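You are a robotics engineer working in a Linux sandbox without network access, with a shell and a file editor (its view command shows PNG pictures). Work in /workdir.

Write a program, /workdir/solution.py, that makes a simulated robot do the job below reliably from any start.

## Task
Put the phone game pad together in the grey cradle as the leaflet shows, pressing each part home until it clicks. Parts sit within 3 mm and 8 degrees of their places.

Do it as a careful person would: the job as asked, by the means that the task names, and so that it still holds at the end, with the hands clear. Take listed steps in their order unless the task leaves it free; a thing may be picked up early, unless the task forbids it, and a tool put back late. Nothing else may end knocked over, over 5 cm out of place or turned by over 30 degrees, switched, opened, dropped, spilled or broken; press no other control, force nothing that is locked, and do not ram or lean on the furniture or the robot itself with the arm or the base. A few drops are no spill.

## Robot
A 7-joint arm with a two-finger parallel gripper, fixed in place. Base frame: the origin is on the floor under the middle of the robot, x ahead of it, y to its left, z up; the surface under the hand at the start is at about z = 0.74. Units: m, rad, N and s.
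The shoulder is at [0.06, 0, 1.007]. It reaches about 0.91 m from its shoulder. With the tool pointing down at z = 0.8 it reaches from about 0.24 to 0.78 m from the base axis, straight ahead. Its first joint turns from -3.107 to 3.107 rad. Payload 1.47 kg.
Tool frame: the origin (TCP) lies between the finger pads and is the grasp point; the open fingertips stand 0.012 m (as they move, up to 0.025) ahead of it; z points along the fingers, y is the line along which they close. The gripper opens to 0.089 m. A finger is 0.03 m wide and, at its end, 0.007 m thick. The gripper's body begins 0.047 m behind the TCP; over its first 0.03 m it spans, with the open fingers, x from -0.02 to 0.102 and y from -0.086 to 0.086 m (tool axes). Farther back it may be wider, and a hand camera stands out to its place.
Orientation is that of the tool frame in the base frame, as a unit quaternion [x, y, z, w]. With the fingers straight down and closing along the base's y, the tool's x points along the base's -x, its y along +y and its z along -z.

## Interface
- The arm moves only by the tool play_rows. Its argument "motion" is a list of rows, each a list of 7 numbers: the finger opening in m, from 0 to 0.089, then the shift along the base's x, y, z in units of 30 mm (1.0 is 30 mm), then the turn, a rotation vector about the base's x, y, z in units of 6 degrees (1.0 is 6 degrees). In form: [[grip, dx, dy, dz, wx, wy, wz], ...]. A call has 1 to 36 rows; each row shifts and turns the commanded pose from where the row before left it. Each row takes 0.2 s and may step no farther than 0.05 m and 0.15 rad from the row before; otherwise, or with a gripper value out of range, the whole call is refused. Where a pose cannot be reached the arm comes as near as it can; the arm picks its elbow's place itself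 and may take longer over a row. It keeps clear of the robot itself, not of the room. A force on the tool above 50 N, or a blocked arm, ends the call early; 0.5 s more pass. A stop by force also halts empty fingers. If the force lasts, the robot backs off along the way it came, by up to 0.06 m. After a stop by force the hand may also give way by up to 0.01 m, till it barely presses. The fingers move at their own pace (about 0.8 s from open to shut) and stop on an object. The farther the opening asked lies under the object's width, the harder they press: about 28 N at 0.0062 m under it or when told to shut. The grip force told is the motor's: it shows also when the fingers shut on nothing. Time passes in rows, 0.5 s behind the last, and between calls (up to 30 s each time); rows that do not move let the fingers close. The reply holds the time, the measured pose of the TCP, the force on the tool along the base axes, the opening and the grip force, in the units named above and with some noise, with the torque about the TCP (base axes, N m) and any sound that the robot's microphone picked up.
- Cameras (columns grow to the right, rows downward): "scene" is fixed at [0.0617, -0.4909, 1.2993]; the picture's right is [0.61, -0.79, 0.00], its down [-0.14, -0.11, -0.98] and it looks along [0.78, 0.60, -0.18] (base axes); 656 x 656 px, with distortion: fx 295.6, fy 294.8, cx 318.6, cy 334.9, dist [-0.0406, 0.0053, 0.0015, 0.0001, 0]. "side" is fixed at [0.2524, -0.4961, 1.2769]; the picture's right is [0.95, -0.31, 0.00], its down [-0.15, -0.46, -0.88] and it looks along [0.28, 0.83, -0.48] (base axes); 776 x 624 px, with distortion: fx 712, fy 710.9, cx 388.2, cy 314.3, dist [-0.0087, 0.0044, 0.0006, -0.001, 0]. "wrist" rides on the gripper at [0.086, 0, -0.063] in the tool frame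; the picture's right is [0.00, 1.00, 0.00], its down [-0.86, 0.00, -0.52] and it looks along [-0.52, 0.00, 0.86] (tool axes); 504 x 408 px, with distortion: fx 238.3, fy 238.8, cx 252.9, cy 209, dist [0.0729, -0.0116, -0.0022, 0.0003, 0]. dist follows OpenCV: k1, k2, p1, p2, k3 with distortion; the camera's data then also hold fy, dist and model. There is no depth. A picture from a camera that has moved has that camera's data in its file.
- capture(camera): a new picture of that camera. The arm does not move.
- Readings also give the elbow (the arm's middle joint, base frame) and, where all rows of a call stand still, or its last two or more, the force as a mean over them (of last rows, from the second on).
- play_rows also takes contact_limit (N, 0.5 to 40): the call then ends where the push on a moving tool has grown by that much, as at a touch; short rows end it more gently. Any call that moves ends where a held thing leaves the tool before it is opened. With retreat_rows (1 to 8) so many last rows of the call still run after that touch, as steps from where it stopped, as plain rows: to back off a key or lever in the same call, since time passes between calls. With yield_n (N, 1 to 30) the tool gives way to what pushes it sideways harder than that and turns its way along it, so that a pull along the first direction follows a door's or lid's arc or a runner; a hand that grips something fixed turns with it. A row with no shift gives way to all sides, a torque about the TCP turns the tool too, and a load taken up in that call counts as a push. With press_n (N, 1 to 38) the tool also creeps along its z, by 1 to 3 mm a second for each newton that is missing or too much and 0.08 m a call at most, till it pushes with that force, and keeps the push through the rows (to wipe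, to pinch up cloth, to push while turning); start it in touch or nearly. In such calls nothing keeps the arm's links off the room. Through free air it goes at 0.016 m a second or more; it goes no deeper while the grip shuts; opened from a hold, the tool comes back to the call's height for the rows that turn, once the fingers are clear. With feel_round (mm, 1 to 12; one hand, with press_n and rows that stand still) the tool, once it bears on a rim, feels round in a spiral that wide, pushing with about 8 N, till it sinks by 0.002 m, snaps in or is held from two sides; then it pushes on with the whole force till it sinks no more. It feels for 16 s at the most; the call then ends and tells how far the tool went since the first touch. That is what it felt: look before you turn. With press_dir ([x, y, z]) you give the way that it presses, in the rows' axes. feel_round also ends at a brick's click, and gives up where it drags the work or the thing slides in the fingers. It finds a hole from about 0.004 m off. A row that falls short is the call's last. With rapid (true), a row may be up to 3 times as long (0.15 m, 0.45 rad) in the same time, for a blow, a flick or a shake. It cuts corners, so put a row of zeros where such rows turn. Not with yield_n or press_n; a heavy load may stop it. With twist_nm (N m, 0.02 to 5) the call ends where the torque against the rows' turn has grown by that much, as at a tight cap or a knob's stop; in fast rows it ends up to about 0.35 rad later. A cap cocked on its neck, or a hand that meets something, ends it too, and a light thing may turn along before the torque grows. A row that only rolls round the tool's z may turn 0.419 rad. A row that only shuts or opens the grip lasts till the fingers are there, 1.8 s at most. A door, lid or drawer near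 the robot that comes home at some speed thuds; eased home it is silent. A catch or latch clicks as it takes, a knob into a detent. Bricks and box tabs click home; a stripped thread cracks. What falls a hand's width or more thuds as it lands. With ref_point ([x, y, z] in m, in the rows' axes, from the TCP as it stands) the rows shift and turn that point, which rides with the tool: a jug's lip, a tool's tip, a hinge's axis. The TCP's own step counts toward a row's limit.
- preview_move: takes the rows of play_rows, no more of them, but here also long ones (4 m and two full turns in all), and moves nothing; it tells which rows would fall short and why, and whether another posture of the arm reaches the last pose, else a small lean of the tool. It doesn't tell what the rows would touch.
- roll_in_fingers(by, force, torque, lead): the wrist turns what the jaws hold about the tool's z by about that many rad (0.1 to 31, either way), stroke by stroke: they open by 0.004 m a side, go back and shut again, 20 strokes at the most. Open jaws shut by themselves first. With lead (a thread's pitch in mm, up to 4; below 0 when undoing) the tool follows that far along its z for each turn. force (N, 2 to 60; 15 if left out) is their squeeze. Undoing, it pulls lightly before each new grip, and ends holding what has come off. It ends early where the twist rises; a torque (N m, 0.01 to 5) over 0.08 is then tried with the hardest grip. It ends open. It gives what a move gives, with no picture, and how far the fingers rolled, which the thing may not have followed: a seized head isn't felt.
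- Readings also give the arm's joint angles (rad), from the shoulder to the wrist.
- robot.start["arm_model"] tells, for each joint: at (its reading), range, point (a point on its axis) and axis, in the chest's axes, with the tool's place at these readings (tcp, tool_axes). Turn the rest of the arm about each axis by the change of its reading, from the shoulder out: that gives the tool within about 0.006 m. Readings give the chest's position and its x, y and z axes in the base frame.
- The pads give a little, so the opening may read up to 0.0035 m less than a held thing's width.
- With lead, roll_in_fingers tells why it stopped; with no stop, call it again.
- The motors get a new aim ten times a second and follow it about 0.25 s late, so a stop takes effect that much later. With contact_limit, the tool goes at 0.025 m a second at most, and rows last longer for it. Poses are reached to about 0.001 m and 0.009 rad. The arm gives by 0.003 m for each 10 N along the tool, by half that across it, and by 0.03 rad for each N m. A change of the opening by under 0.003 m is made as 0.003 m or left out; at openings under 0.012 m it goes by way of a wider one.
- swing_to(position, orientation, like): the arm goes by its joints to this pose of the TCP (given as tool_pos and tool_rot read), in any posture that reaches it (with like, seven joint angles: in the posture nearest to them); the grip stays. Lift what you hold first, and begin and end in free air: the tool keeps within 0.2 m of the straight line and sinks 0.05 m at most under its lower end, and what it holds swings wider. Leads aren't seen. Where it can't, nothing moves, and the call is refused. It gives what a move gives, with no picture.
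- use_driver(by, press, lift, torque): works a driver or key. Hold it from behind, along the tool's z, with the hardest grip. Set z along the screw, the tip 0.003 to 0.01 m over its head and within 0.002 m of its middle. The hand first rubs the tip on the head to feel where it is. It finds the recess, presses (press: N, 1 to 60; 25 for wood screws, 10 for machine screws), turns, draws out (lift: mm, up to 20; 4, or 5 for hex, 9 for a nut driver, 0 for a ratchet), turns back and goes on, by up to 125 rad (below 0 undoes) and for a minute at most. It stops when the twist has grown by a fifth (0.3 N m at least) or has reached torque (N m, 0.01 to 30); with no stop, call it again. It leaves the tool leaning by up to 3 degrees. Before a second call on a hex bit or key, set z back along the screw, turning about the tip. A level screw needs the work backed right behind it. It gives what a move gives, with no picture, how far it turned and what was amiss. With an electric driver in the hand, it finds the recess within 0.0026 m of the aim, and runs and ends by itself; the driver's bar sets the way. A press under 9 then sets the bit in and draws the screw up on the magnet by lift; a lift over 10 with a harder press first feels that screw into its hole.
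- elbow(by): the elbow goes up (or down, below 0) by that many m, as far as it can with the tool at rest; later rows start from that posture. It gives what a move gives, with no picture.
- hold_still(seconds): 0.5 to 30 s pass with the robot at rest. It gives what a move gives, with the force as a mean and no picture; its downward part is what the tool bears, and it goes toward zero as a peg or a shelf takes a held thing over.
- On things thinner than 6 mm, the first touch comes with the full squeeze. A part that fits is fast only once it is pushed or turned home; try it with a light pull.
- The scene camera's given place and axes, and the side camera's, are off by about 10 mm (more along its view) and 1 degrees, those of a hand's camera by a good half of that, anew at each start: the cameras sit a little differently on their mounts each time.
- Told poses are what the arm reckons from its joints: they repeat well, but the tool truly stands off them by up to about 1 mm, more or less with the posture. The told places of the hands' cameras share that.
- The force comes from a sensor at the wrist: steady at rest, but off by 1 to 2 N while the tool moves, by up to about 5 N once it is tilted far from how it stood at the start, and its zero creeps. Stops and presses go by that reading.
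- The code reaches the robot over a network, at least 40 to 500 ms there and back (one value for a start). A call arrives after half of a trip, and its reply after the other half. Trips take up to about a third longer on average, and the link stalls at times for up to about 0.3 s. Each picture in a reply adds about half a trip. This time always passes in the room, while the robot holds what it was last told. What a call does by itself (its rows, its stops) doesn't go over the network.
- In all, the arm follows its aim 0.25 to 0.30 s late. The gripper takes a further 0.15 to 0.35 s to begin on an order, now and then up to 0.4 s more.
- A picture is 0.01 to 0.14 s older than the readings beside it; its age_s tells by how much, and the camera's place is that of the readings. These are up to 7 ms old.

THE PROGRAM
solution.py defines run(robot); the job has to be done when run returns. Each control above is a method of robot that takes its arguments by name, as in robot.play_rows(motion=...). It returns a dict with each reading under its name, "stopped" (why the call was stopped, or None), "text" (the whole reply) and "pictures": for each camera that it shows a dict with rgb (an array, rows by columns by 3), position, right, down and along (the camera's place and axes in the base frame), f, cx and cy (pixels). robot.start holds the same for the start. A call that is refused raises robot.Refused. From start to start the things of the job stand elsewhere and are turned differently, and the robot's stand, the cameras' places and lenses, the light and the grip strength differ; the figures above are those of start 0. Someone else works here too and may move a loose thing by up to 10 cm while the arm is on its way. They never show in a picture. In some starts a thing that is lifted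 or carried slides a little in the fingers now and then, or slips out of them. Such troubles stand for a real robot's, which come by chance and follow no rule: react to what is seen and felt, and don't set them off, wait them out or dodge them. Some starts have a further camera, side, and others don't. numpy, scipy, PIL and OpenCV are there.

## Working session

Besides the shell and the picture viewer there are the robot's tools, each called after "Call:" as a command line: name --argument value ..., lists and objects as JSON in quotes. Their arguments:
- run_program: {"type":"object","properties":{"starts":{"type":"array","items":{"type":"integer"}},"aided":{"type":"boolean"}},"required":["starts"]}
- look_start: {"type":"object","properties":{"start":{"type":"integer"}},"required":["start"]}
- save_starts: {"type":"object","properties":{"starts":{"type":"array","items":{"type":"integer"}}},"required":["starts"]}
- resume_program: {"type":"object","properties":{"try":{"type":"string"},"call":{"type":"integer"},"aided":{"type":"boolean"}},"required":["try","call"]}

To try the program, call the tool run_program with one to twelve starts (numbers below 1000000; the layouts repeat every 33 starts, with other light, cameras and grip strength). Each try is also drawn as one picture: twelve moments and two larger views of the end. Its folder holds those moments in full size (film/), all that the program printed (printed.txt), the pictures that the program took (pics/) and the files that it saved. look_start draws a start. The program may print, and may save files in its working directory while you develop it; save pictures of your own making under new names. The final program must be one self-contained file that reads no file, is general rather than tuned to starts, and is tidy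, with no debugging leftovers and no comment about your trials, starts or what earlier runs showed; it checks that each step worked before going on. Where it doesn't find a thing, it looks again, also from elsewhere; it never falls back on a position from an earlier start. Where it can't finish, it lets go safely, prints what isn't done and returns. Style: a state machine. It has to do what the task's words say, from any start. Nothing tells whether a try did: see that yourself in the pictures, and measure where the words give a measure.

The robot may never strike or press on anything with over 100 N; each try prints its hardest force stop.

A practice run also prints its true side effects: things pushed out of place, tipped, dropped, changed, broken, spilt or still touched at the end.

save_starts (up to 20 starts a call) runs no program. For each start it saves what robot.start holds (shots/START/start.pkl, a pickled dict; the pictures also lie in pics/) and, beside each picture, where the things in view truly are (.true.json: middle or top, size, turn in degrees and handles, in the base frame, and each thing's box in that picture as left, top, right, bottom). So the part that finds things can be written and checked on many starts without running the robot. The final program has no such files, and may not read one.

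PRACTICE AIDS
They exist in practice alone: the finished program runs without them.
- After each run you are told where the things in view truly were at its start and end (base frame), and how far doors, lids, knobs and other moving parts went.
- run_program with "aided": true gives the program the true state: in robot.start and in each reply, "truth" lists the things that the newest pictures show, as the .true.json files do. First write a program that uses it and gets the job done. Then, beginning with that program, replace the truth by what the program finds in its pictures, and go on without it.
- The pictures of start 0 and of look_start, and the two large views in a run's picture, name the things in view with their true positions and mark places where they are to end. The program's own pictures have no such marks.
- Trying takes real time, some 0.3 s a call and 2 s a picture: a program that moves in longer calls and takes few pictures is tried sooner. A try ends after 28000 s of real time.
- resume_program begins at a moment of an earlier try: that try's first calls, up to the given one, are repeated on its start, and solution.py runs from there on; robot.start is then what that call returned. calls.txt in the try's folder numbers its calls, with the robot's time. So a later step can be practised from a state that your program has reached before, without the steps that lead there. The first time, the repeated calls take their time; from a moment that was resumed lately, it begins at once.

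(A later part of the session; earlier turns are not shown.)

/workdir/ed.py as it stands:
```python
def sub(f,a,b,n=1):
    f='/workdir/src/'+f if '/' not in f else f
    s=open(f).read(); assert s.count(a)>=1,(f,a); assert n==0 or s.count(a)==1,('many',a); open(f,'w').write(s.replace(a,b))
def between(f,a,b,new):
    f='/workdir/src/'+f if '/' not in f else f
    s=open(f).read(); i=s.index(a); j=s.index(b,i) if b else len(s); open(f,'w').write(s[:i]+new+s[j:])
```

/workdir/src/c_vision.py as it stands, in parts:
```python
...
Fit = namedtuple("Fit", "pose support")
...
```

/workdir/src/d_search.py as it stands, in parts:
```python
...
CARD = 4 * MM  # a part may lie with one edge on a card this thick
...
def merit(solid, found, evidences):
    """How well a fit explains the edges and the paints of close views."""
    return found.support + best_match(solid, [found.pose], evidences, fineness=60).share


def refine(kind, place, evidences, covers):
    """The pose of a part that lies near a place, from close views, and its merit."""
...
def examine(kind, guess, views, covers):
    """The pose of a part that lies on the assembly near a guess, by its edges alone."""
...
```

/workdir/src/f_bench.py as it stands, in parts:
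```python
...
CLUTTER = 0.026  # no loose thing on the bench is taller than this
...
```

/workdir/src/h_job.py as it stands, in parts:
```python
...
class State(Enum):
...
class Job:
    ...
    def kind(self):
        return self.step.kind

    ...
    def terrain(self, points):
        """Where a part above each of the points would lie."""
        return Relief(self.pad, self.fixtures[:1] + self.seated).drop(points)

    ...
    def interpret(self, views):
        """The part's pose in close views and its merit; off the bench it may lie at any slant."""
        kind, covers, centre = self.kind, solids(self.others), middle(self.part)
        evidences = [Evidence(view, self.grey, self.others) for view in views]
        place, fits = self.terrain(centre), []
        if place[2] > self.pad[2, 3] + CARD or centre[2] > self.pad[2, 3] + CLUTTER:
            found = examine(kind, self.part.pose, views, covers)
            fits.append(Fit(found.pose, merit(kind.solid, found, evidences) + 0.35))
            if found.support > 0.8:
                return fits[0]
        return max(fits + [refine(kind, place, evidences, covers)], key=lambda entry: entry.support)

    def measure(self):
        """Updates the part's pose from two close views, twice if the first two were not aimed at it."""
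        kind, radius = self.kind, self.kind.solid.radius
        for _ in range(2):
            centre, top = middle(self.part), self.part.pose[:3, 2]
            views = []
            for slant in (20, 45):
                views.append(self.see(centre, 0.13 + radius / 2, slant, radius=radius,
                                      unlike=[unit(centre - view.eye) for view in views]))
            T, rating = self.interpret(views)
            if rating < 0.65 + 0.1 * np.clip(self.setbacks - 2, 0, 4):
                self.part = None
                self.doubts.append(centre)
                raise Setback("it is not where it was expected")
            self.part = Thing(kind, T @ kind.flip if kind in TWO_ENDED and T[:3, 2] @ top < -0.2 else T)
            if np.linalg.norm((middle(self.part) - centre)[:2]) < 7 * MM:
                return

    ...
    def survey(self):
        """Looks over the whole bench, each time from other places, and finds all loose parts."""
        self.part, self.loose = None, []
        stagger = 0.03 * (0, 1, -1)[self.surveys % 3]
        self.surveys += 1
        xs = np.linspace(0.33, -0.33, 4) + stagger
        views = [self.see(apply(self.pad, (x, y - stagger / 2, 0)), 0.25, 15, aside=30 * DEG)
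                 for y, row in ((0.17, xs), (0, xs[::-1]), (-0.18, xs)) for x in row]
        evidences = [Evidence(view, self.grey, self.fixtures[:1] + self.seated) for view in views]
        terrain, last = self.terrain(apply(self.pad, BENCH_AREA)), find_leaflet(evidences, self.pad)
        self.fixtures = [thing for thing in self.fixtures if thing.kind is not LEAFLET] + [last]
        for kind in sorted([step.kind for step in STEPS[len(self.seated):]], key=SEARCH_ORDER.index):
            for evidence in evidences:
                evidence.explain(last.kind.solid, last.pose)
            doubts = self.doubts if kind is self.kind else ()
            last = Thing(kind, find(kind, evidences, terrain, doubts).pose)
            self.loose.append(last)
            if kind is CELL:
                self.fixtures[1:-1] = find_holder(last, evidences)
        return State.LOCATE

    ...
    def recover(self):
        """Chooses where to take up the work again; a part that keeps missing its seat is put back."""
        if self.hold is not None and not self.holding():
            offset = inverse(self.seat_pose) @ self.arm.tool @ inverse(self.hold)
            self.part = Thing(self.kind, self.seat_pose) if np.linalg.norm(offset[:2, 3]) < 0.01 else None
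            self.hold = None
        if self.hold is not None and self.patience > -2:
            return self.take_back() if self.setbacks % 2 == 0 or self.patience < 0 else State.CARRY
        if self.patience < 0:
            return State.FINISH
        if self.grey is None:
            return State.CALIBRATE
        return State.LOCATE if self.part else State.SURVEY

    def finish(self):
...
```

```bash
cd /workdir && cat src/d_search.py src/f_bench.py; cat exp/log.py; cat mk.py
```

```text
# ---------------------------------------------------------------- finding parts by their paints

# The looks of each paint relative to the cradle's grey: warmth, greenness and log brightness,
# and their spreads along the hue, across the hue and in brightness
PAINTS = {
    "mat": [(-0.42, 0.0, -0.4, 0.1, 0.03, 0.3)],
    "wood": [(0.48, 0.08, 0.35, 0.085, 0.03, 0.33), (0.72, 0.12, -0.2, 0.14, 0.035, 0.35)],
    "black": [(0.02, 0.0, -0.9, 0.11, 0.04, 0.45), (0.25, 0.04, -1.3, 0.15, 0.05, 0.45),
              (0.0, 0.0, -0.15, 0.08, 0.03, 0.25)],
    "white": [(0.09, 0.01, 0.6, 0.09, 0.025, 0.3)],
    "blue": [(-1.1, -0.06, -0.3, 0.22, 0.05, 0.35)],
    "green": [(-0.23, 0.48, -0.2, 0.18, 0.1, 0.4)],
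    "teal": [(-0.8, 0.5, -0.5, 0.3, 0.13, 0.6)],
    "purple": [(-0.2, -0.55, -0.4, 0.2, 0.12, 0.7)],
    "red": [(1.35, -0.5, -0.5, 0.38, 0.12, 0.6), (0.65, -0.2, 0.3, 0.2, 0.07, 0.3)],
    "orange": [(1.55, 0.08, -0.3, 0.35, 0.09, 0.6), (0.85, 0.0, 0.5, 0.2, 0.05, 0.25)],
    "yellow": [(1.3, 0.42, 0.2, 0.3, 0.07, 0.4), (0.6, 0.18, 0.75, 0.15, 0.04, 0.3)],
}
# Surfaces that look like any of several paints; pale ones may also take on the tint of the bench
BLENDS = {"pale": ("white",), "grey": ("black", "white"), "any": tuple(PAINTS)}

Thing = namedtuple("Thing", "kind pose")
Match = namedtuple("Match", "pose amount share")


def middle(thing):
    return apply(thing.pose, thing.kind.solid.centre)


def solids(things):
    return [(thing.kind.solid, thing.pose) for thing in things]


def cradle_grey(views, pad):
    plate = apply(pad, grid(np.linspace(-0.07, 0.07, 15), np.linspace(-0.025, 0.025, 6), 0.012))
    return np.nanmedian([sample(view.rgb, view.project(plate), (np.nan,) * 3) for view in views], (0, 1, 2))


def tones_of(rgb, grey):
    red, green, blue = np.log(rgb / grey + 0.12).astype(np.float32).transpose(2, 0, 1)
    return np.array([red - blue, green - (red + blue) / 2, (red + green + blue) / 3])


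def log_likelihood(offsets, spreads):
    squares = sum((offset / spread) ** 2 for offset, spread in zip(offsets, spreads))
    return -4.5 * np.log1p(squares / 6) - float(np.log(np.prod(spreads)))


def paint_likelihood(tones, look):
    cos, sin = unit(np.array(look[:2] if np.hypot(*look[:2]) > 0.2 else [1, 0.17])).tolist()
    warmth, greenness, light = (tone - value for tone, value in zip(tones, look))
    return log_likelihood((cos * warmth + sin * greenness, cos * greenness - sin * warmth, light), look[3:])


class Evidence:
    """Where a view speaks for (1) or against (-1) each paint, beyond what known things explain."""

    def __init__(self, view, grey, known=()):
        self.view = view
        tones = tones_of(cv2.GaussianBlur(view.rgb, None, 0.6), grey)
        odds = {paint: np.max([paint_likelihood(tones, look) for look in looks], 0)
                for paint, looks in PAINTS.items()}
        around = tones_of(cv2.medianBlur(view.rgb.astype(np.uint8), 61), grey)
        gloss = log_likelihood(tones - around, (0.06, 0.025, 0.15)) - 99 * (np.abs(around[0] - 0.33) > 0.15)
        bench = np.max([odds.pop("mat"), odds.pop("wood"), gloss], 0).astype(np.float32)
        likeliest = np.max(list(odds.values()), 0)
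        self.bench = np.tanh((bench - likeliest) / 3)
        self.images = {paint: np.tanh(np.minimum(odds[paint] - bench, 1.2 * (odds[paint] - likeliest) + 5) / 3)
                       for paint in odds}
        self.images["pale"] = np.maximum(self.images["white"], -0.5 * (1 - self.bench))
        self.images["grey"] = np.maximum(self.images["white"], self.images["black"])
        self.images["any"] = np.zeros_like(bench)
        self.open = np.ones_like(bench)
        for solid, T in view.covers + solids(known):
            self.explain(solid, T)

    def explain(self, solid, T):
        """Takes the pixels of a known thing out: they count only for paints that it has not."""
        mask = np.zeros(self.bench.shape, np.uint8)
        for block in solid.blocks:
            if not block.cut:
                outline = cv2.convexHull(self.view.project(apply(T, block.vertices)).round().astype(np.int32))
                cv2.fillConvexPoly(mask, outline, 1)
                cv2.polylines(mask, [outline], True, 1, 3)
        mask = mask > 0
        own = {"black"}.union(*[BLENDS.get(block.paint, [block.paint]) for block in solid.blocks])
        self.open[mask] = 0
        for paint, image in self.images.items():
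            image[mask] = 0 if own & set(BLENDS.get(paint, [paint])) else np.maximum(image[mask], 0)

    def weigh(self, solid, T, offsets, fineness):
        """The area of a solid's image, and for each offset the evidence in it less that round it."""
        eye = apply(inverse(T), self.view.eye)
        sight = solid.centre - eye
        spans = solid.hull - solid.centre
        spans -= np.outer(spans @ unit(sight), unit(sight))
        across = np.linalg.svd(spans, full_matrices=False)[2][:2]
        low = (spans @ across.T).min(0) * 1.1 - 3 * MM
        size = (spans @ across.T).max(0) * 1.1 + 3 * MM - low
        cell = np.sqrt(np.prod(size)) / fineness
        fan = grid(*[start + np.arange(cell / 2, length, cell) for start, length in zip(low, size)])
        rays = unit(sight + fan[..., :2].reshape(-1, 2) @ across)
        depth, block = solid.cast(eye, rays)
        inside = block >= 0
        points = apply(T, eye + rays * np.where(inside, depth, np.linalg.norm(sight))[:, None])
        pixels = self.view.project(points)
        flow = (self.view.project(points + MM * np.eye(3)[:, None]) - pixels) / MM
        pixels = pixels + np.tensordot(offsets, flow, 1)
        total = -np.maximum(0, sample(self.images[solid.paints[0]], pixels[:, ~inside])).sum(1)
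        for paint in set(solid.paints[block[inside]]):
            image = self.images[paint]
            if len(set(solid.paints[:-1])) > 1:
                image = cv2.addWeighted(image, 0.5, cv2.dilate(image, None), 0.5, 0)
            total += sample(image, pixels[:, solid.paints[block] == paint]).sum(1)
        return inside.sum() * cell ** 2, total * cell ** 2


def best_match(solid, poses, evidences, offsets=np.zeros((1, 3)), fineness=18):
    """The pose and offset with the most evidence; `share` is its part of what there could be."""
    best = None
    for T in poses:
        areas, amounts = zip(*[evidence.weigh(solid, T, offsets, fineness) for evidence in evidences])
        amount = np.mean(amounts, 0)
        if best is None or amount.max() > best.amount:
            best = Match(shift(*offsets[amount.argmax()]) @ T, amount.max(), amount.max() / np.mean(areas))
    return best


def square(span, count, heights=(0,)):
    steps = np.linspace(-span, span, count)
    return np.vstack([grid(steps, steps, z).reshape(-1, 3) for z in heights])


def yaw_step(kind):
    return (10 if kind.solid.radius > 0.02 else 20) * DEG


def search(kind, rest, place, evidences, span):
    """The best way for a part to lie in one resting pose within a span of a place."""
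    solid, floor, step = kind.solid, kind.floors.mean(), yaw_step(kind)
    count = 2 * int(span / max(1.5 * MM, solid.radius / 20)) + 3
    found = best_match(solid, [kind.resting(rest, place + floor * UP, yaw) for yaw in kind.yaws(rest, step)],
                       evidences, square(span, count)).pose
    return best_match(solid, [about_middle(solid, found, turn(z=k * step / 3)) for k in range(-2, 3)],
                      evidences, square(4 * span / count, 9, kind.floors - floor), fineness=26)


SEARCH_PITCH = 2 * MM


def spots(kind, evidences, terrain, count):
    """The points of the terrain where the kind's paints stand out most, and how exact they are."""
    solid, cell = kind.solid, SEARCH_PITCH
    narrow, long = np.sort(np.abs(apply(kind.rests[0], solid.high - solid.low)[:2]))
    ground = terrain + (kind.floors.mean() + 8 * MM) * UP
    pixels = [evidence.view.project(ground) for evidence in evidences]
    weights = [(0.25 / np.linalg.norm(ground - evidence.view.eye, axis=2)) ** 4 for evidence in evidences]
    seen = np.maximum(0.7, sum(w * sample(e.open, p) for e, p, w in zip(evidences, pixels, weights)))
    flanks = [np.round(long / cell * np.array([np.cos(a), np.sin(a)])).astype(int) for a in np.arange(12) * 15 * DEG]
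    heat = 0
    for paint in set(solid.paints[:-1]):
        total = sum(w * sample(e.images[paint].clip(0), p) for e, p, w in zip(evidences, pixels, weights))
        level = cv2.GaussianBlur(total / seen, None, (narrow + long) / cell / 7)
        line = np.max([np.minimum(np.roll(level, way, (0, 1)), np.roll(level, -way, (0, 1))) for way in flanks], 0)
        heat += np.maximum(0, level - line) ** 0.7
    places = []
    for _ in range(count):
        row, column = np.unravel_index(heat.argmax(), heat.shape)
        places.append(terrain[row, column])
        cv2.circle(heat, (int(column), int(row)), int(long * 0.7 / cell), -1, -1)
    return places, 0.3 * long - 0.1 * narrow + 2 * MM


def clearest(evidences, point, count):
    """The views that show a point best."""
    def badness(evidence):
        view = evidence.view
        hidden = not view.shows(view.project(point), 20) or view.hides(point[None])[0]
        return np.linalg.norm(point - view.eye) + hidden
    ranked = sorted(evidences, key=badness)[:count]
    return ranked[:1] + [evidence for evidence in ranked[1:] if badness(evidence) < 1]


def find(kind, evidences, terrain, doubts=()):
    """The likeliest pose of a part on a grid of points; at `doubts` it was sought in vain."""
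    places, span = spots(kind, evidences, terrain, (3 if kind.solid.radius > 0.025 else 6) + len(doubts))
    rated = []
    for rest, prior in zip(kind.rests, (1, 0.4, 0.3, 0.3)):
        for place in places:
            match = search(kind, rest, place, clearest(evidences, place, 3), span)
            centre = apply(match.pose, kind.solid.centre)
            trust = 0.4 ** sum(np.linalg.norm((centre - doubt)[:2]) < kind.solid.radius + 5 * MM for doubt in doubts)
            trust *= np.linalg.norm(terrain[..., :2] - centre[:2], axis=2).min() < SEARCH_PITCH
            rated.append((prior * trust * match.amount * abs(match.share), trust, match))
        _, trust, best = max(rated, key=lambda entry: entry[0])
        if trust * best.share > 0.3:
            break
    return best


LEAFLET_STAND = shift(y=0.232) @ turn(x=61 * DEG)


def find_leaflet(evidences, pad):
    """The leaflet leans behind the mat, where the bench does not show."""
    xs = np.arange(-0.36, 0.36, 2 * MM)
    stand = pad @ LEAFLET_STAND
    strip = apply(stand, grid(xs, np.arange(0.01, 0.05, 2 * MM)))
    pixels = [evidence.view.project(strip) for evidence in evidences]
    covered = sum(sample(-evidence.bench, p) for evidence, p in zip(evidences, pixels))
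    seen = sum(evidence.view.shows(p) for evidence, p in zip(evidences, pixels))
    x = xs[np.convolve((covered / np.maximum(seen, 1)).mean(0), np.ones(215), "same").argmax()]
    return Thing(LEAFLET, stand @ shift(x))


CARD = 4 * MM  # a part may lie with one edge on a card this thick


def likely_poses(kind, rest, place, evidences, covers):
    """A few ways for a part to lie near a place in one resting pose, by its paints and its edges."""
    solid, floor, step = kind.solid, kind.floors.mean(), yaw_step(kind)
    offsets = square(4 * MM + solid.radius / 5, 11, kind.floors - floor)
    matches = [best_match(solid, [kind.resting(rest, place + floor * UP, yaw)], evidences, offsets)
               for yaw in kind.yaws(rest, step)]
    across = spread(min(9 * MM, 2 * MM + solid.radius / 4), 0.9 * MM)
    yaws = spread(0.6 * step * (len(matches) > 1), 0.9 * MM / solid.radius)
    found = []
    for match in sorted(matches, key=lambda match: -match.amount)[:1 + round(0.3 / solid.radius)]:
        heights = kind.floors + place[2] - apply(match.pose, solid.hull)[:, 2].min()
        steps = combinations(across, across, heights, 0, 0, yaws)
        for T, share in scan(solid, match.pose, [evidence.view for evidence in evidences], steps, covers, 2):
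            found.append(Fit(T, 1.5 * share + best_match(solid, [T], evidences, fineness=30).share))
    return [entry.pose for entry in sorted(found, key=lambda entry: -entry.support)[:3]]


def merit(solid, found, evidences):
    """How well a fit explains the edges and the paints of close views."""
    return found.support + best_match(solid, [found.pose], evidences, fineness=60).share


def refine(kind, place, evidences, covers):
    """The pose of a part that lies near a place, from close views, and its merit."""
    solid, views = kind.solid, [evidence.view for evidence in evidences]

    def rated(T, tilt, handicap):
        found = fit(solid, T, views, [2 * MM] * 3 + [tilt, tilt, 0.05 if kind.turns or tilt_of(T) > 1 else LOCKED],
                    covers=covers)
        return Fit(found.pose, merit(solid, found, evidences) - handicap)

    flat = []
    for rest, handicap in zip(kind.rests, (0, 0.08, 0.12, 0.12)):
        found = [rated(T, LOCKED, handicap) for T in likely_poses(kind, rest, place, evidences, covers)]
        flat.append(max(found, key=lambda f: f.support))
    best = max(flat, key=lambda f: f.support)
    slope = CARD / np.linalg.norm(solid.hull[:, :2], axis=1).max() / 2
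    starts = [(flat[0].pose, 0.1)] + [(best.pose, 0.2)] * (best is not flat[0])
    for (start, handicap), way in itertools.product(starts, np.arange(6) * 60 * DEG):
        found = rated(about_middle(solid, start, turn(*1.3 * slope * np.array([np.cos(way), np.sin(way)]))),
                      slope, handicap)
        if found.support > best.support and np.linalg.norm(rotation_between(start, found.pose)[:2]) > 0.75 * slope:
            best = found
    return Fit(settle(kind, best.pose, views, place[2], covers), best.support)


def level_sigma(kind, T, spread):
    """The freedom of a part that can only slide and turn on what it lies on."""
    return [spread, spread, LOCKED, LOCKED, LOCKED, 0.03 if kind.turns or tilt_of(T) > 1 else LOCKED]


def settle(kind, T, views, bench, covers):
    """Fits a part anew at the height of the floor that it seems to lie on."""
    heights = apply(T, kind.solid.hull)[:, 2] - bench
    drop = min(kind.floors - heights.min(), key=abs)
    if abs(drop) > 1.5 * MM:
        return T
    return fit(kind.solid, shift(z=drop) @ T, views, level_sigma(kind, T, MM), reaches=(2, 1.5), covers=covers).pose


def examine(kind, guess, views, covers):
    """The pose of a part that lies on the assembly near a guess, by its edges alone."""
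    solid = kind.solid
    far, near, tilts = spread(7 * MM, 0.9 * MM), spread(MM, MM), spread(min(0.25, 5 * MM / solid.radius), 1.3 * MM / solid.radius)
    sigma = [2 * MM] * 3 + [0.05, 0.05, 0.05 if kind.turns else LOCKED]
    found = []
    for T, _ in scan(solid, guess, views, combinations(far, far, far, 0, 0, 0), covers, 3):
        T = scan(solid, T, views, combinations(near, near, near, tilts, tilts, tilts if kind.turns else 0), covers)[0].pose
        found.append(fit(solid, T, views, sigma, covers=covers))
< truncated lines 290-369 >
...)

    def __init__(self, pad, things, floor=0.0):
        self.to_pad, self.floor = inverse(pad), floor
        self.hub = apply(pad, (0, -0.05, 0))[:2]
        x, y = (start + MM * np.arange(count) for start, count in zip(self.CORNER, self.SHAPE[::-1]))
        self.tops, heights = np.zeros((2, *self.SHAPE), np.float32)
        for solid, T in solids(things):
            self.stamp(self.tops, solid, self.to_pad @ T)
        heights[np.ix_(y > -0.06, x > 0.405)] = CLUTTER
        heights[:, x < -0.455] = heights[y > 0.44] = heights[np.ix_(y > 0.24, x > 0.43)] = 1.0
        np.maximum(heights, self.tops, out=heights)
        self.near = cv2.dilate(heights, np.ones((3, 3), np.uint8))
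        self.wide = cv2.dilate(heights, np.ones((19, 19), np.uint8))

    def stamp(self, heights, solid, T):
        cells = self.cells(apply(T, solid.hull))
        low, high = cells.min(0), cells.max(0) + 1
        ground = grid(*[self.CORNER[k] + MM * np.arange(low[k], high[k]) for k in (0, 1)])
        own = np.zeros(ground.shape[:2], np.float32)
        for block in solid.blocks:
            points, normals = apply(T, block.vertices), block.normals @ T[:3, :3].T
            outline = cv2.convexHull(self.cells(points) - low)
            inside = cv2.fillConvexPoly(np.zeros(own.shape, np.uint8), outline, 1) > 0
            if not block.cut:
                up = normals[:, 2] > 0.3
                tops = (block.offsets[up] + (T[:3, 3] - ground[inside]) @ normals[up].T) / normals[up, 2]
                own[inside] = np.maximum(own[inside], np.minimum(tops.min(1), points[:, 2].max()))
            elif tilt_of(T) < 3 * DEG:
                own[inside] = points[:, 2].min()
        patch = heights[low[1]:high[1], low[0]:high[0]]
        np.maximum(patch, own, out=patch)

    def cells(self, points):
        cells = np.round((points[..., :2] - self.CORNER) / MM).astype(np.int32)
        return np.clip(cells, 0, np.array(self.SHAPE[::-1], np.int32) - 1)

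    def drop(self, points):
        """Where the points would land on the things or the bench; small hollows are bridged."""
        placed = apply(self.to_pad, points)
        cells = self.cells(placed)
        bridged = cv2.morphologyEx(self.tops, cv2.MORPH_CLOSE, np.ones((13, 13), np.uint8))
        placed[..., 2] = bridged[cells[..., 1], cells[..., 0]]
        return apply(inverse(self.to_pad), placed)

    def gap(self, poses, points, wide=False):
        """For each pose: how high the lowest of the points that ride on it is over what is below."""
        poses = self.to_pad @ np.asarray(poses)
        placed = points @ poses[:, :3, :3].transpose(0, 2, 1) + poses[:, None, :3, 3]
        cells = self.cells(placed)
        heights = (self.wide if wide else self.near)[cells[..., 1], cells[..., 0]]
        return (placed[..., 2] - np.maximum(heights, self.floor)).min(1, initial=np.inf)

    def sight_gap(self, point, sights, radius):
        """For each line of sight to a thing of that radius: how high it passes over the others."""
        rays = apply(self.to_pad, point - sights[:, None] * np.arange(radius + 3 * MM, 0.13, 2 * MM)[:, None])
        cells = self.cells(rays)
        return (rays[..., 2] - self.near[cells[..., 1], cells[..., 0]]).min(1)

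    def hand_gap(self, tools, opening):
        tips, body = hand_outline(opening)
        return np.minimum(self.gap(tools, tips), self.gap(tools, body, wide=True) - 3 * MM)


class Pilot:
    """Takes the hand from place to place over the relief."""

    def __init__(self, arm):
        self.arm = arm
        self.kinematics = arm.kinematics

    def travel(self, target, relief, load):
        """Goes to a pose, no higher than needed; `load` are points of a held part in the tool frame."""
        arm = self.arm
        goal = self.kinematics.postures([target])[0][0]
        for _ in range(4):
            arm.raise_elbow()
            way = self.route(target, goal, relief, load)
            if all(self.follow(leg) for leg in np.array_split(way, 1 + len(way) // 14)):
                if arm.landings == 1 or not arm.is_at(target):
                    arm.go(target, rest=1)
                if arm.is_at(target):
                    return
        raise Setback("the arm fell short")

    def follow(self, leg):
        self.arm.go(*leg, rest=1)
        self.arm.raise_elbow()
        return self.arm.is_at(leg[-1], slack=8)

    def route(self, target, goal, relief, load):
        """Poses on a way that turns as the joints would, lifted clear of the relief.

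        Where something tall is in the way, the hand turns nearer to the middle of the bench.
        """
        arm, fine = self.arm, 4
        start, ends = arm.aim, np.array([arm.joints, goal])
        probe = self.kinematics.forward(np.linspace(*ends, 30))[0]
        pace = max(np.linalg.norm(rotation_between(*pair)) for pair in zip(probe, probe[1:])) * 29
        count = fine * (int(max(distance(start, target) / 0.04, pace / 0.13)) + 1) + 1
        turns = self.kinematics.forward(np.linspace(*ends, count))[0]
        turns[0], turns[-1] = start, target
        turns[:, :3, 3] = np.linspace(start[:3, 3], target[:3, 3], count)
        radii = np.linalg.norm(turns[:, :2, 3], axis=1, keepdims=True)
        turns[1:-1, :2, 3] *= np.maximum(1, min(0.36, radii[0, 0], radii[-1, 0]) / radii[1:-1])
        for steps in np.array([0, 2, 4, 6]) * fine:
            way = np.pad(turns, ((steps, steps), (0, 0), (0, 0)), mode="edge")
            inward = 0.03 / fine * np.r_[np.arange(steps), np.full(count, steps), np.arange(steps)[::-1]]
            homeward = relief.hub - way[:, :2, 3]
            way[:, :2, 3] += unit(homeward) * np.minimum(inward, np.linalg.norm(homeward, axis=1))[:, None]
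            gaps = [relief.hand_gap(way, opening) for opening in (arm.opening, max(arm.grip, arm.opening))]
            lift = np.maximum(0, 0.011 - np.min(gaps + [relief.gap(way, load, wide=True)], 0))
            if lift.max() < 0.1:
                break
        needed = np.where(lift > 0, way[:, 2, 3] + np.minimum(lift, 0.1), 0)
        way[:, 2, 3] = np.maximum(way[:, 2, 3], maximum_filter1d(needed, 3 * fine + 1))
        return way[::fine]

    def viewpoint(self, point, reach, slant, relief, radius=0.1, unlike=(), facing=None, aside=22.5 * DEG):
        """A reachable tool pose that shows a thing of that radius from about that far and that slant.

        The line of sight differs from those in `unlike`; `facing` is a yaw to prefer, and `aside`
        an angle between the line of sight and the fingers.
        """
        tools, sights, costs = [], [], []
        for yaw, lean, off_axis, stretch in itertools.product(
                np.arange(0, 360, 15) * DEG, np.arange(-30, 61, 15) * DEG, (15 * DEG, 30 * DEG), (1, 1.25, 1.6)):
            tool = hand_down(yaw, lean)
            sight = tool[:3, :3] @ (-np.sin(off_axis), 0, np.cos(off_axis))
            tool[:3, 3] = point - sight * reach * stretch - tool[:3, :3] @ CAMERA_IN_TOOL[:3, 3]
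            likeness = sum(max(0, 45 * DEG - np.arccos(np.clip(sight @ other, -1, 1))) for other in unlike)
            turned = np.linalg.norm(rotation_between(self.arm.aim, tool)) if facing is None \
                else 4 * abs(wrap(yaw - facing))
            tools.append(tool)
            sights.append(sight)
            costs.append(abs(np.arccos(-sight[2]) - slant) + 2 * likeness + 0.15 * turned
                         + 0.3 * abs(lean) + stretch + abs(off_axis - aside))
        blocked = np.clip(1 - relief.sight_gap(point, np.array(sights), radius) / (6 * MM), 0, 3)
        tools = np.array(tools)[np.argsort(costs + 0.6 * blocked)]
        tools = tools[relief.hand_gap(tools, WIDEST) > 0.015]
        for first in range(0, len(tools), 40):
            strains = self.kinematics.postures(tools[first:first + 40])[1]
            if strains.min() < np.inf:
                return tools[first + np.argmin(strains + 0.015 * np.arange(len(strains)))]
        raise Setback("the camera cannot get there")


# ---- dev tail: logs calls, pictures and fits
import pickle, time, traceback, zlib
_LOG=[]; _TR=[]; MAX_CALLS=950; MAX_CPU=900; STOP_AT=99; RESUME_N=0
def _t(*a): _TR.append(f'[{_R.n} t{_R.last["t"]:.0f}] '+' '.join(str(x) for x in a))
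class _Proxy:
    def __init__(s,r): s.r=r; s.start=r.start; s.Refused=r.Refused; s.n=0; s.last=r.start
    def __getattr__(s,name):
        f=getattr(s.r,name)
        def call(**k):
            r=f(**k); s.n+=1; s.last=r if 't' in r else s.last
            e={kk:v for kk,v in r.items() if kk not in('pictures','text')}
            pic=r['pictures'].get(k.get('camera')) if name=='capture' else None
            _LOG.append(dict(n=s.n,name=name,args={kk:(v if kk!='motion' else len(v)) for kk,v in k.items()},reply=e,pic=pic,state=_J.state,step=len(_J.seated),mount=_J.arm.mount))
            if name=='swing_to': _t('  swing',np.round(k['like'],1),'held' if _J.hold is not None else '')
            if name=='capture' or not(r['stopped'] or r.get('heard') or set(k)-{'motion'} or len(k['motion'])==1):
                if r.get('heard'): _t('    heard in capture',r['heard'])
            elif _J.state in('seat','press','set_down','stand_up','draw_near') or r.get('stopped') or r.get('heard') or (_J.state=='pick' and name=='play_rows'):
                d=''
                if _J.state in('seat','press','stand_up') and _J.plan is not None:
                    tool=pose(r['tool_pos'],Rotation.from_quat(r['tool_rot']).as_matrix())
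                    ref=_J.socket@_J.hold if _J.state!='press' and _J.hold is not None else _J.seat_pose
                    d=((tool[:3,3]-ref[:3,3])@_J.pad[:3,:3]*1000).round(1)
                _t('   ',{kk:v for kk,v in k.items() if kk not in('motion','press_dir','position','orientation','like')},d,'F',(np.array(r['contact_force'])@(_J.pad if _J.pad is not None else np.eye(4))[:3,:3]).round(1),'w',r['opening'],(r['stopped'] or '').replace('the force on the tool changed by as much as','lim')[:70],r.get('heard',''))
            return r
        return call
def _P(T): 
    L=inverse(_J.pad)@T; return f'{(L[:3,3]*1000).round(1)} y{yaw_of(L)/DEG:.1f} t{tilt_of(L)/DEG:.1f}'
def _wrap_state(name):
    f=getattr(Job,name)
    def g(self):
        if _R.n-RESUME_N>MAX_CALLS or time.process_time()>MAX_CPU or len(self.seated)>=STOP_AT: print('WATCHDOG',name); return State.DONE
        self.state=name; t0=time.process_time(); _t(name.upper(),len(self.seated),self.kind.name)
        _SN.append((_R.n,name,pickle.dumps(_snap(self))))
        try: return f(self)
        except Exception as e:
            _t('  !!',repr(e)[:150]); raise
        finally:
            if name=='calibrate' and self.grey is not None: _t('  pad',self.pad[:3,3].round(4),round(yaw_of(self.pad)/DEG,2),'mount',(self.arm.mount[:3,3]*1000).round(1))
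            if name=='locate' and self.plan and self.part:
                g_=self.plan.grasp; H=hold_of(g_); T2=self.plan.goal@H
                _t('  at',_P(self.part.pose),'plan','home' if self.plan.berth is CRADLE else ('HOLDER ' if self.plan.berth else 'BENCH ')+_P(self.plan.goal),f'w{g_.width*1000:.0f}/{g_.opening*1000:.0f} l{g_.lean/DEG:.0f}>{np.arctan2(-T2[2,0],-T2[2,2])/DEG:.0f}',(apply(H,(0,0,fingertip(g_.width)))*1000).round(1),f'cpu{time.process_time()-t0:.0f}')
    setattr(Job,name,g)
_KINDS={k.name:k for k in [*SEARCH_ORDER,CRADLE,LEAFLET,HOLDER,BUMP]}; _SN=[]
def _snap(J):
    def enc(v):
        if isinstance(v,Thing): return ('T',v.kind.name,v.pose)
        if isinstance(v,Plan): return ('P',{n:np.array(v.grasp[n]) for n in GRASP.names},v.goal,v.berth and v.berth.name)
        if isinstance(v,View): return None
        if isinstance(v,list): return [enc(x) for x in v if not isinstance(x,View)]
        return v
    return {k:enc(v) for k,v in J.__dict__.items() if k not in('robot','arm','pilot')},{k:v for k,v in J.arm.__dict__.items() if k not in('robot','reading','kinematics')}
def _unsnap(J,data):
    def dec(v):
        if isinstance(v,tuple) and v and isinstance(v[0],str) and v[0]=='T': return Thing(_KINDS[v[1]],v[2])
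        if isinstance(v,tuple) and v and isinstance(v[0],str) and v[0]=='P':
            g=np.zeros(1,GRASP)
            for n in v[1]: g[n]=v[1][n]
            return Plan(g.view(np.recarray)[0],v[2],CRADLE if v[3] is True else _KINDS.get(v[3]))
        if isinstance(v,list): return [dec(x) for x in v]
        return v
    a,b=pickle.loads(data); J.__dict__.update({k:dec(v) for k,v in a.items()}); J.arm.__dict__.update(b)
for _s in State:
    if _s is not State.DONE: _wrap_state(_s.name.lower())
_fit=fit; _refine=refine; _find=find; _depth=[0]
def fit(solid,guess,views,*a,**k):
    f=_fit(solid,guess,views,*a,**k)
    if not _depth[0] and _J.state not in('calibrate',):
        c=solid.centre; name=[n for n,kk in _KINDS.items() if kk.solid is solid]
        _t('    fit',name,((apply(f.pose,c)-apply(guess,c))@_J.pad[:3,:3]*1000).round(2),(rotation_between(guess,f.pose)@_J.pad[:3,:3]/DEG).round(1),round(f.support,2))
    return f
def refine(*a,**k):
    _depth[0]+=1
    try: f=_refine(*a,**k)
    finally: _depth[0]-=1
    _t('    refine',_P(f.pose),round(f.support,2)); return f
_examine=examine
def examine(*a,**k):
    _depth[0]+=1
    try: f=_examine(*a,**k)
    finally: _depth[0]-=1
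    _t('    examine',_P(f.pose),round(f.support,2)); return f
def find(kind,*a,**k):
    m=_find(kind,*a,**k); _t('    find',kind.name,round(m.share,2),_P(m.pose)); return m
np.set_printoptions(suppress=True,linewidth=200)
def run(robot):
    global _R,_J
    _R=_Proxy(robot); _J=Job(_R); _J.state=''
    try:
        if 'RESUME' in globals():
            import base64
            _unsnap(_J,zlib.decompress(base64.b64decode(RESUME))); _R.n=RESUME_N; _J.run(State[RESUME_STATE.upper()])
        else: _J.run()
    except Exception: print(traceback.format_exc()[-1200:])
    finally:
        print('calls',_R.n,'t',round(_R.last['t']),'cpu',round(time.process_time()),'MB',__import__('resource').getrusage(0).ru_maxrss//1024)
        open('trace.txt','w').write('\n'.join(_TR)+'\n')
        pickle.dump((_LOG,_SN,{k:v for k,v in robot.start.items() if k!='pictures'}),open('log.pkl','wb'))
"""dev: python mk.py [final] [resume RUN CALL] [exp/file.py ...] [NAME=value ...] -> solution.py"""
import sys,glob,pickle,zlib,base64
a=sys.argv[1:]
s=''.join(open(f).read() for f in sorted(glob.glob('/workdir/src/*.py')))
if 'final' not in a:
    s+=open('/workdir/exp/log.py').read()
    if 'resume' in a:
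        run,call=a[a.index('resume')+1:][:2]
        d=glob.glob(f'/workdir/runs/{run}*')[0]; log,sn,st=pickle.load(open(d+'/log.pkl','rb'))
        n,name,data=[x for x in sn if x[0]==int(call)][-1]
        s+=f'\nRESUME={base64.b64encode(zlib.compress(data))!r}\nRESUME_N={n}\nRESUME_STATE={name!r}\n'; print(d,n,name)
    s+='\n'+''.join(x+'\n' for x in a if '=' in x)+''.join(open(x).read() for x in a if x.endswith('.py'))
compile(s,'solution.py','exec'); open('/workdir/solution.py','w').write(s)
```

```bash
cd /workdir && sed -n 286,325p src/d_search.py; sed -n 1,45p src/f_bench.py; cat t48.py
```

```text
    found = []
    for T, _ in scan(solid, guess, views, combinations(far, far, far, 0, 0, 0), covers, 3):
        T = scan(solid, T, views, combinations(near, near, near, tilts, tilts, tilts if kind.turns else 0), covers)[0].pose
        found.append(fit(solid, T, views, sigma, covers=covers))
    return max(found + [fit(solid, guess, views, sigma, covers=covers)], key=lambda entry: entry.support)


def find_carried(kind, expected, view, askew):
    """The pose of a part in the jaws, which may have turned as they shut and slid down since."""
    solid, closing = kind.solid, view.tool[:3, 1]
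    if askew:
        near, yaws = spread(4 * MM, MM), np.linspace(0.1, -1.1, 45) * askew
        expected = scan(solid, expected, [view], combinations(near, near, 0, 0, 0, yaws))[0].pose
    still = fit(solid, expected, [view], level_sigma(kind, expected, 0.5 * MM))
    swing = 0.25 * (solid.radius > 0.035)
    sideways = 8 * MM * (kind is CLIP and view.tool[2, 2] > -0.95)  # it may have slid before it was turned up
    axes = np.c_[np.cross(closing, UP), closing, UP]
    steps = combinations(spread(sideways, MM), 0, np.arange(-11, 4, 0.5) * MM, 0, spread(swing, MM / solid.radius), 0)
    guess = scan(solid, expected, [view], (steps.reshape(-1, 3) @ axes.T).reshape(-1, 6))[0].pose
    slid = fit(solid, guess, [view], [0.1 * MM + sideways / 8, 0.3 * MM, 2 * MM, LOCKED, LOCKED + swing / 10, 0.01],
               pose(apply(guess, solid.centre), axes))
    shoved = np.linalg.norm(apply(still.pose, solid.centre) - apply(expected, solid.centre)) > 1.3 * MM
    return slid if slid.support > still.support * (0.9 if shoved else 1.35) else still


def track_holder(guess, view, covers):
    """The clip holder near where it was; its card slides on the mat."""
    for span in (0.024, 4 * MM):
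        steps = combinations(spread(span, MM), spread(span, MM), 0, 0, 0, spread(0.2, 0.04))
        guess = scan(HOLDER.solid, guess, [view], steps, covers)[0].pose
    return fit(HOLDER.solid, guess, [view], level_sigma(HOLDER, guess, MM), covers=covers)


def find_holder(cell, evidences):
    """The clip holder, if it shows on either side of the cell, whose card it shares."""
    guesses = [cell.pose @ turn(z=way) @ shift(x * MM, -0.0685, -0.008) for way in (0, np.pi) for x in (5, 9, 13)]
    found = max((fit(HOLDER.solid, T, [evidence.view for evidence in clearest(evidences, T[:3, 3], 2)],
                     level_sigma(HOLDER, T, 3 * MM), reaches=(4, 3, 2)) for T in guesses),
                key=lambda found: found.support)
    return [Thing(HOLDER, found.pose)] if found.support > 0.6 else []


# ---------------------------------------------------------------- room to move

CLUTTER = 0.026  # no loose thing on the bench is taller than this


def lattice(xs, ys, zs):
    return combinations(xs, ys, zs) * MM


def hand_outline(opening):
    """Points on the outside of the hand in the tool frame: on the fingertips, and farther back."""
    tip, half = fingertip(opening) / MM, opening / 2 / MM
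    faces = [side * (half + depth) for side in (-1, 1) for depth in (0.3, 3.5, 7)]
    ribs = [side * (half + depth) for side in (-1, 1) for depth in (10, 13.5)]
    tips = np.vstack([lattice(np.linspace(-15, 15, 13), faces, [tip]),
                      lattice((-15, 15), faces, tip - np.arange(3, 38, 3)),
                      lattice(np.linspace(-11, 11, 9), ribs, [tip - 9]),
                      lattice((-11, 11), ribs, tip - np.arange(12, 38, 4))])
    body = np.vstack([lattice((-12, 0, 12), np.linspace(-half - 14, half + 14, 9), [tip - 40]),
                      lattice((-8, 8), (-half - 25, half + 25), [tip - 55]),
                      lattice((-8, 8), (-half - 38, half + 38), (tip - 70, tip - 90)),
                      lattice((-18, 0, 18), np.linspace(-48, 48, 7), [-47]),
                      lattice((-32, 32), (-45, -15, 15, 45), (-80, -115, -150)),
                      lattice((-42, 0, 42), (-42, 0, 42), (-170, -210, -250)),
                      lattice((-60,), (-14, 14), (-80, -120)),
                      lattice((80, 95, 112), (-12, 12), (-55, -75, -92)),
                      lattice((50, 65), (0,), (-90,))])
    return tips, body


def under_fingers(tool, opening):
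    """Bumps that end at the lowest edges of the two fingertips."""
    edge = np.clip(-tool[2, 0], -0.1, 0.1) * 0.15
    places = apply(tool, [(edge, side * (opening / 2 + 6 * MM), fingertip(opening)) for side in (-1, 1)])
    return [Thing(BUMP, shift(*place) @ turn(z=yaw_of(tool))) for place in places]


class Relief:
    """The heights of everything on the bench, on a grid of 1 mm in the pad frame; `floor` is the least."""

    CORNER = np.array([-0.5, -0.45])
    SHAPE = (950, 1100)

"""parts off the bench: believed / resting / resting examined"""
exec(open('data.py').read())
import time
for run in halves([d.split('/')[-1] for d in sorted(glob.glob('runs/02[23]_*'))]):
  log,sn,st=runviews(run)
  for (n,name,_),(m,*_) in zip(sn,sn[1:]):
    if name not in('locate','inspect'): continue
    J=snapat([x for x in sn if x[0]==n and x[1]==name],n); V=[e['view'] for e in log if 'view' in e and n<e['n']<=m][:2]; P=inverse(J.pad)
    if J.part is None: J.part=J.loose.pop([t.kind for t in J.loose].index(J.kind))
    k=J.kind; centre=middle(J.part); place=J.terrain(centre)
    if len(V)<2 or not(place[2]>J.pad[2,3]+CARD or centre[2]>J.pad[2,3]+CLUTTER): continue
    cov=solids(J.others); a=examine(k,J.part.pose,V,cov)
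    if a.support>0.8: continue
    E=[Evidence(v,J.grey,J.others) for v in V]; b=refine(k,place,E,cov); c=examine(k,b.pose,V,cov)
    def show(T):
        c=apply(T,k.solid.centre); tr=[t for t in V[-1].truth or [] if TRUTHKIND.get(t['name']) is k]; t=min(tr,key=lambda t:np.linalg.norm(c-t['centre'])) if tr else None
        return f"t{tilt_of(T)/DEG:.0f}"+(f"/{t['tilt']} e{np.linalg.norm((c-t['centre'])[:2])*1000:.1f}"+(f" y{wrap(yaw_of(T)/DEG-t['yaw'],90):.0f}" if k.turns else '') if t else '')
    print(run[-3:],n,name[:3],short(k),f'| A {a.support:.2f} m{merit(k.solid,a,E):.2f}',show(a.pose),f'| B m{b.support:.2f}',show(b.pose),f'| C {c.support:.2f} m{merit(k.solid,c,E):.2f}',show(c.pose),flush=True)
```

```bash
cd /workdir && cat ed.py && cp -r src bak/src_2250 && python - <<'E'
from ed import *
f='src/h_job.py'
between(f,'        place, fits = self.terrain(centre), []\n','    def measure(self):','''        place = self.terrain(centre)
        if place[2] < self.pad[2, 3] + CARD and centre[2] < self.pad[2, 3] + CLUTTER:
            return refine(kind, place, evidences, covers)
        believed = examine(kind, self.part.pose, views, covers)
        fits = [Fit(believed.pose, merit(kind.solid, believed, evidences) + 0.35)]
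        if believed.support < 0.8:
            resting = refine(kind, place, evidences, covers)
            slanted = examine(kind, resting.pose, views, covers)
            fits += [resting, Fit(slanted.pose, merit(kind.solid, slanted, evidences) + 0.25)]
        return max(fits, key=lambda entry: entry.support)

''')
sub(f,'''        self.part, self.loose = None, []
        stagger''','''        self.loose, known = [], [self.part] if self.part else []
        stagger''')
sub(f,'self.fixtures[:1] + self.seated) for view in views]','self.fixtures[:1] + self.seated + known) for view in views]')
sub(f,'STEPS[len(self.seated):]], key','STEPS[len(self.seated + known):]], key')
sub(f,'''        return State.LOCATE if self.part else State.SURVEY
''','''        crowded = self.bumps and self.setbacks % 3 == 0
        return State.LOCATE if self.part and not crowded else State.SURVEY
''')
E
grep -n "def interpret" -A16 src/h_job.py; python mk.py
```

```text
def sub(f,a,b,n=1):
    f='/workdir/src/'+f if '/' not in f else f
    s=open(f).read(); assert s.count(a)>=1,(f,a); assert n==0 or s.count(a)==1,('many',a); open(f,'w').write(s.replace(a,b))
def between(f,a,b,new):
    f='/workdir/src/'+f if '/' not in f else f
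    s=open(f).read(); i=s.index(a); j=s.index(b,i) if b else len(s); open(f,'w').write(s[:i]+new+s[j:])
154:    def interpret(self, views):
155-        """The part's pose in close views and its merit; off the bench it may lie at any slant."""
156-        kind, covers, centre = self.kind, solids(self.others), middle(self.part)
157-        evidences = [Evidence(view, self.grey, self.others) for view in views]
158-        place = self.terrain(centre)
159-        if place[2] < self.pad[2, 3] + CARD and centre[2] < self.pad[2, 3] + CLUTTER:
160-            return refine(kind, place, evidences, covers)
161-        believed = examine(kind, self.part.pose, views, covers)
162-        fits = [Fit(believed.pose, merit(kind.solid, believed, evidences) + 0.35)]
163-        if believed.support < 0.8:
164-            resting = refine(kind, place, evidences, covers)
165-            slanted = examine(kind, resting.pose, views, covers)
166-            fits += [resting, Fit(slanted.pose, merit(kind.solid, slanted, evidences) + 0.25)]
167-        return max(fits, key=lambda entry: entry.support)
168-
169-    def measure(self):
170-        """Updates the part's pose from two close views, twice if the first two were not aimed at it."""
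```

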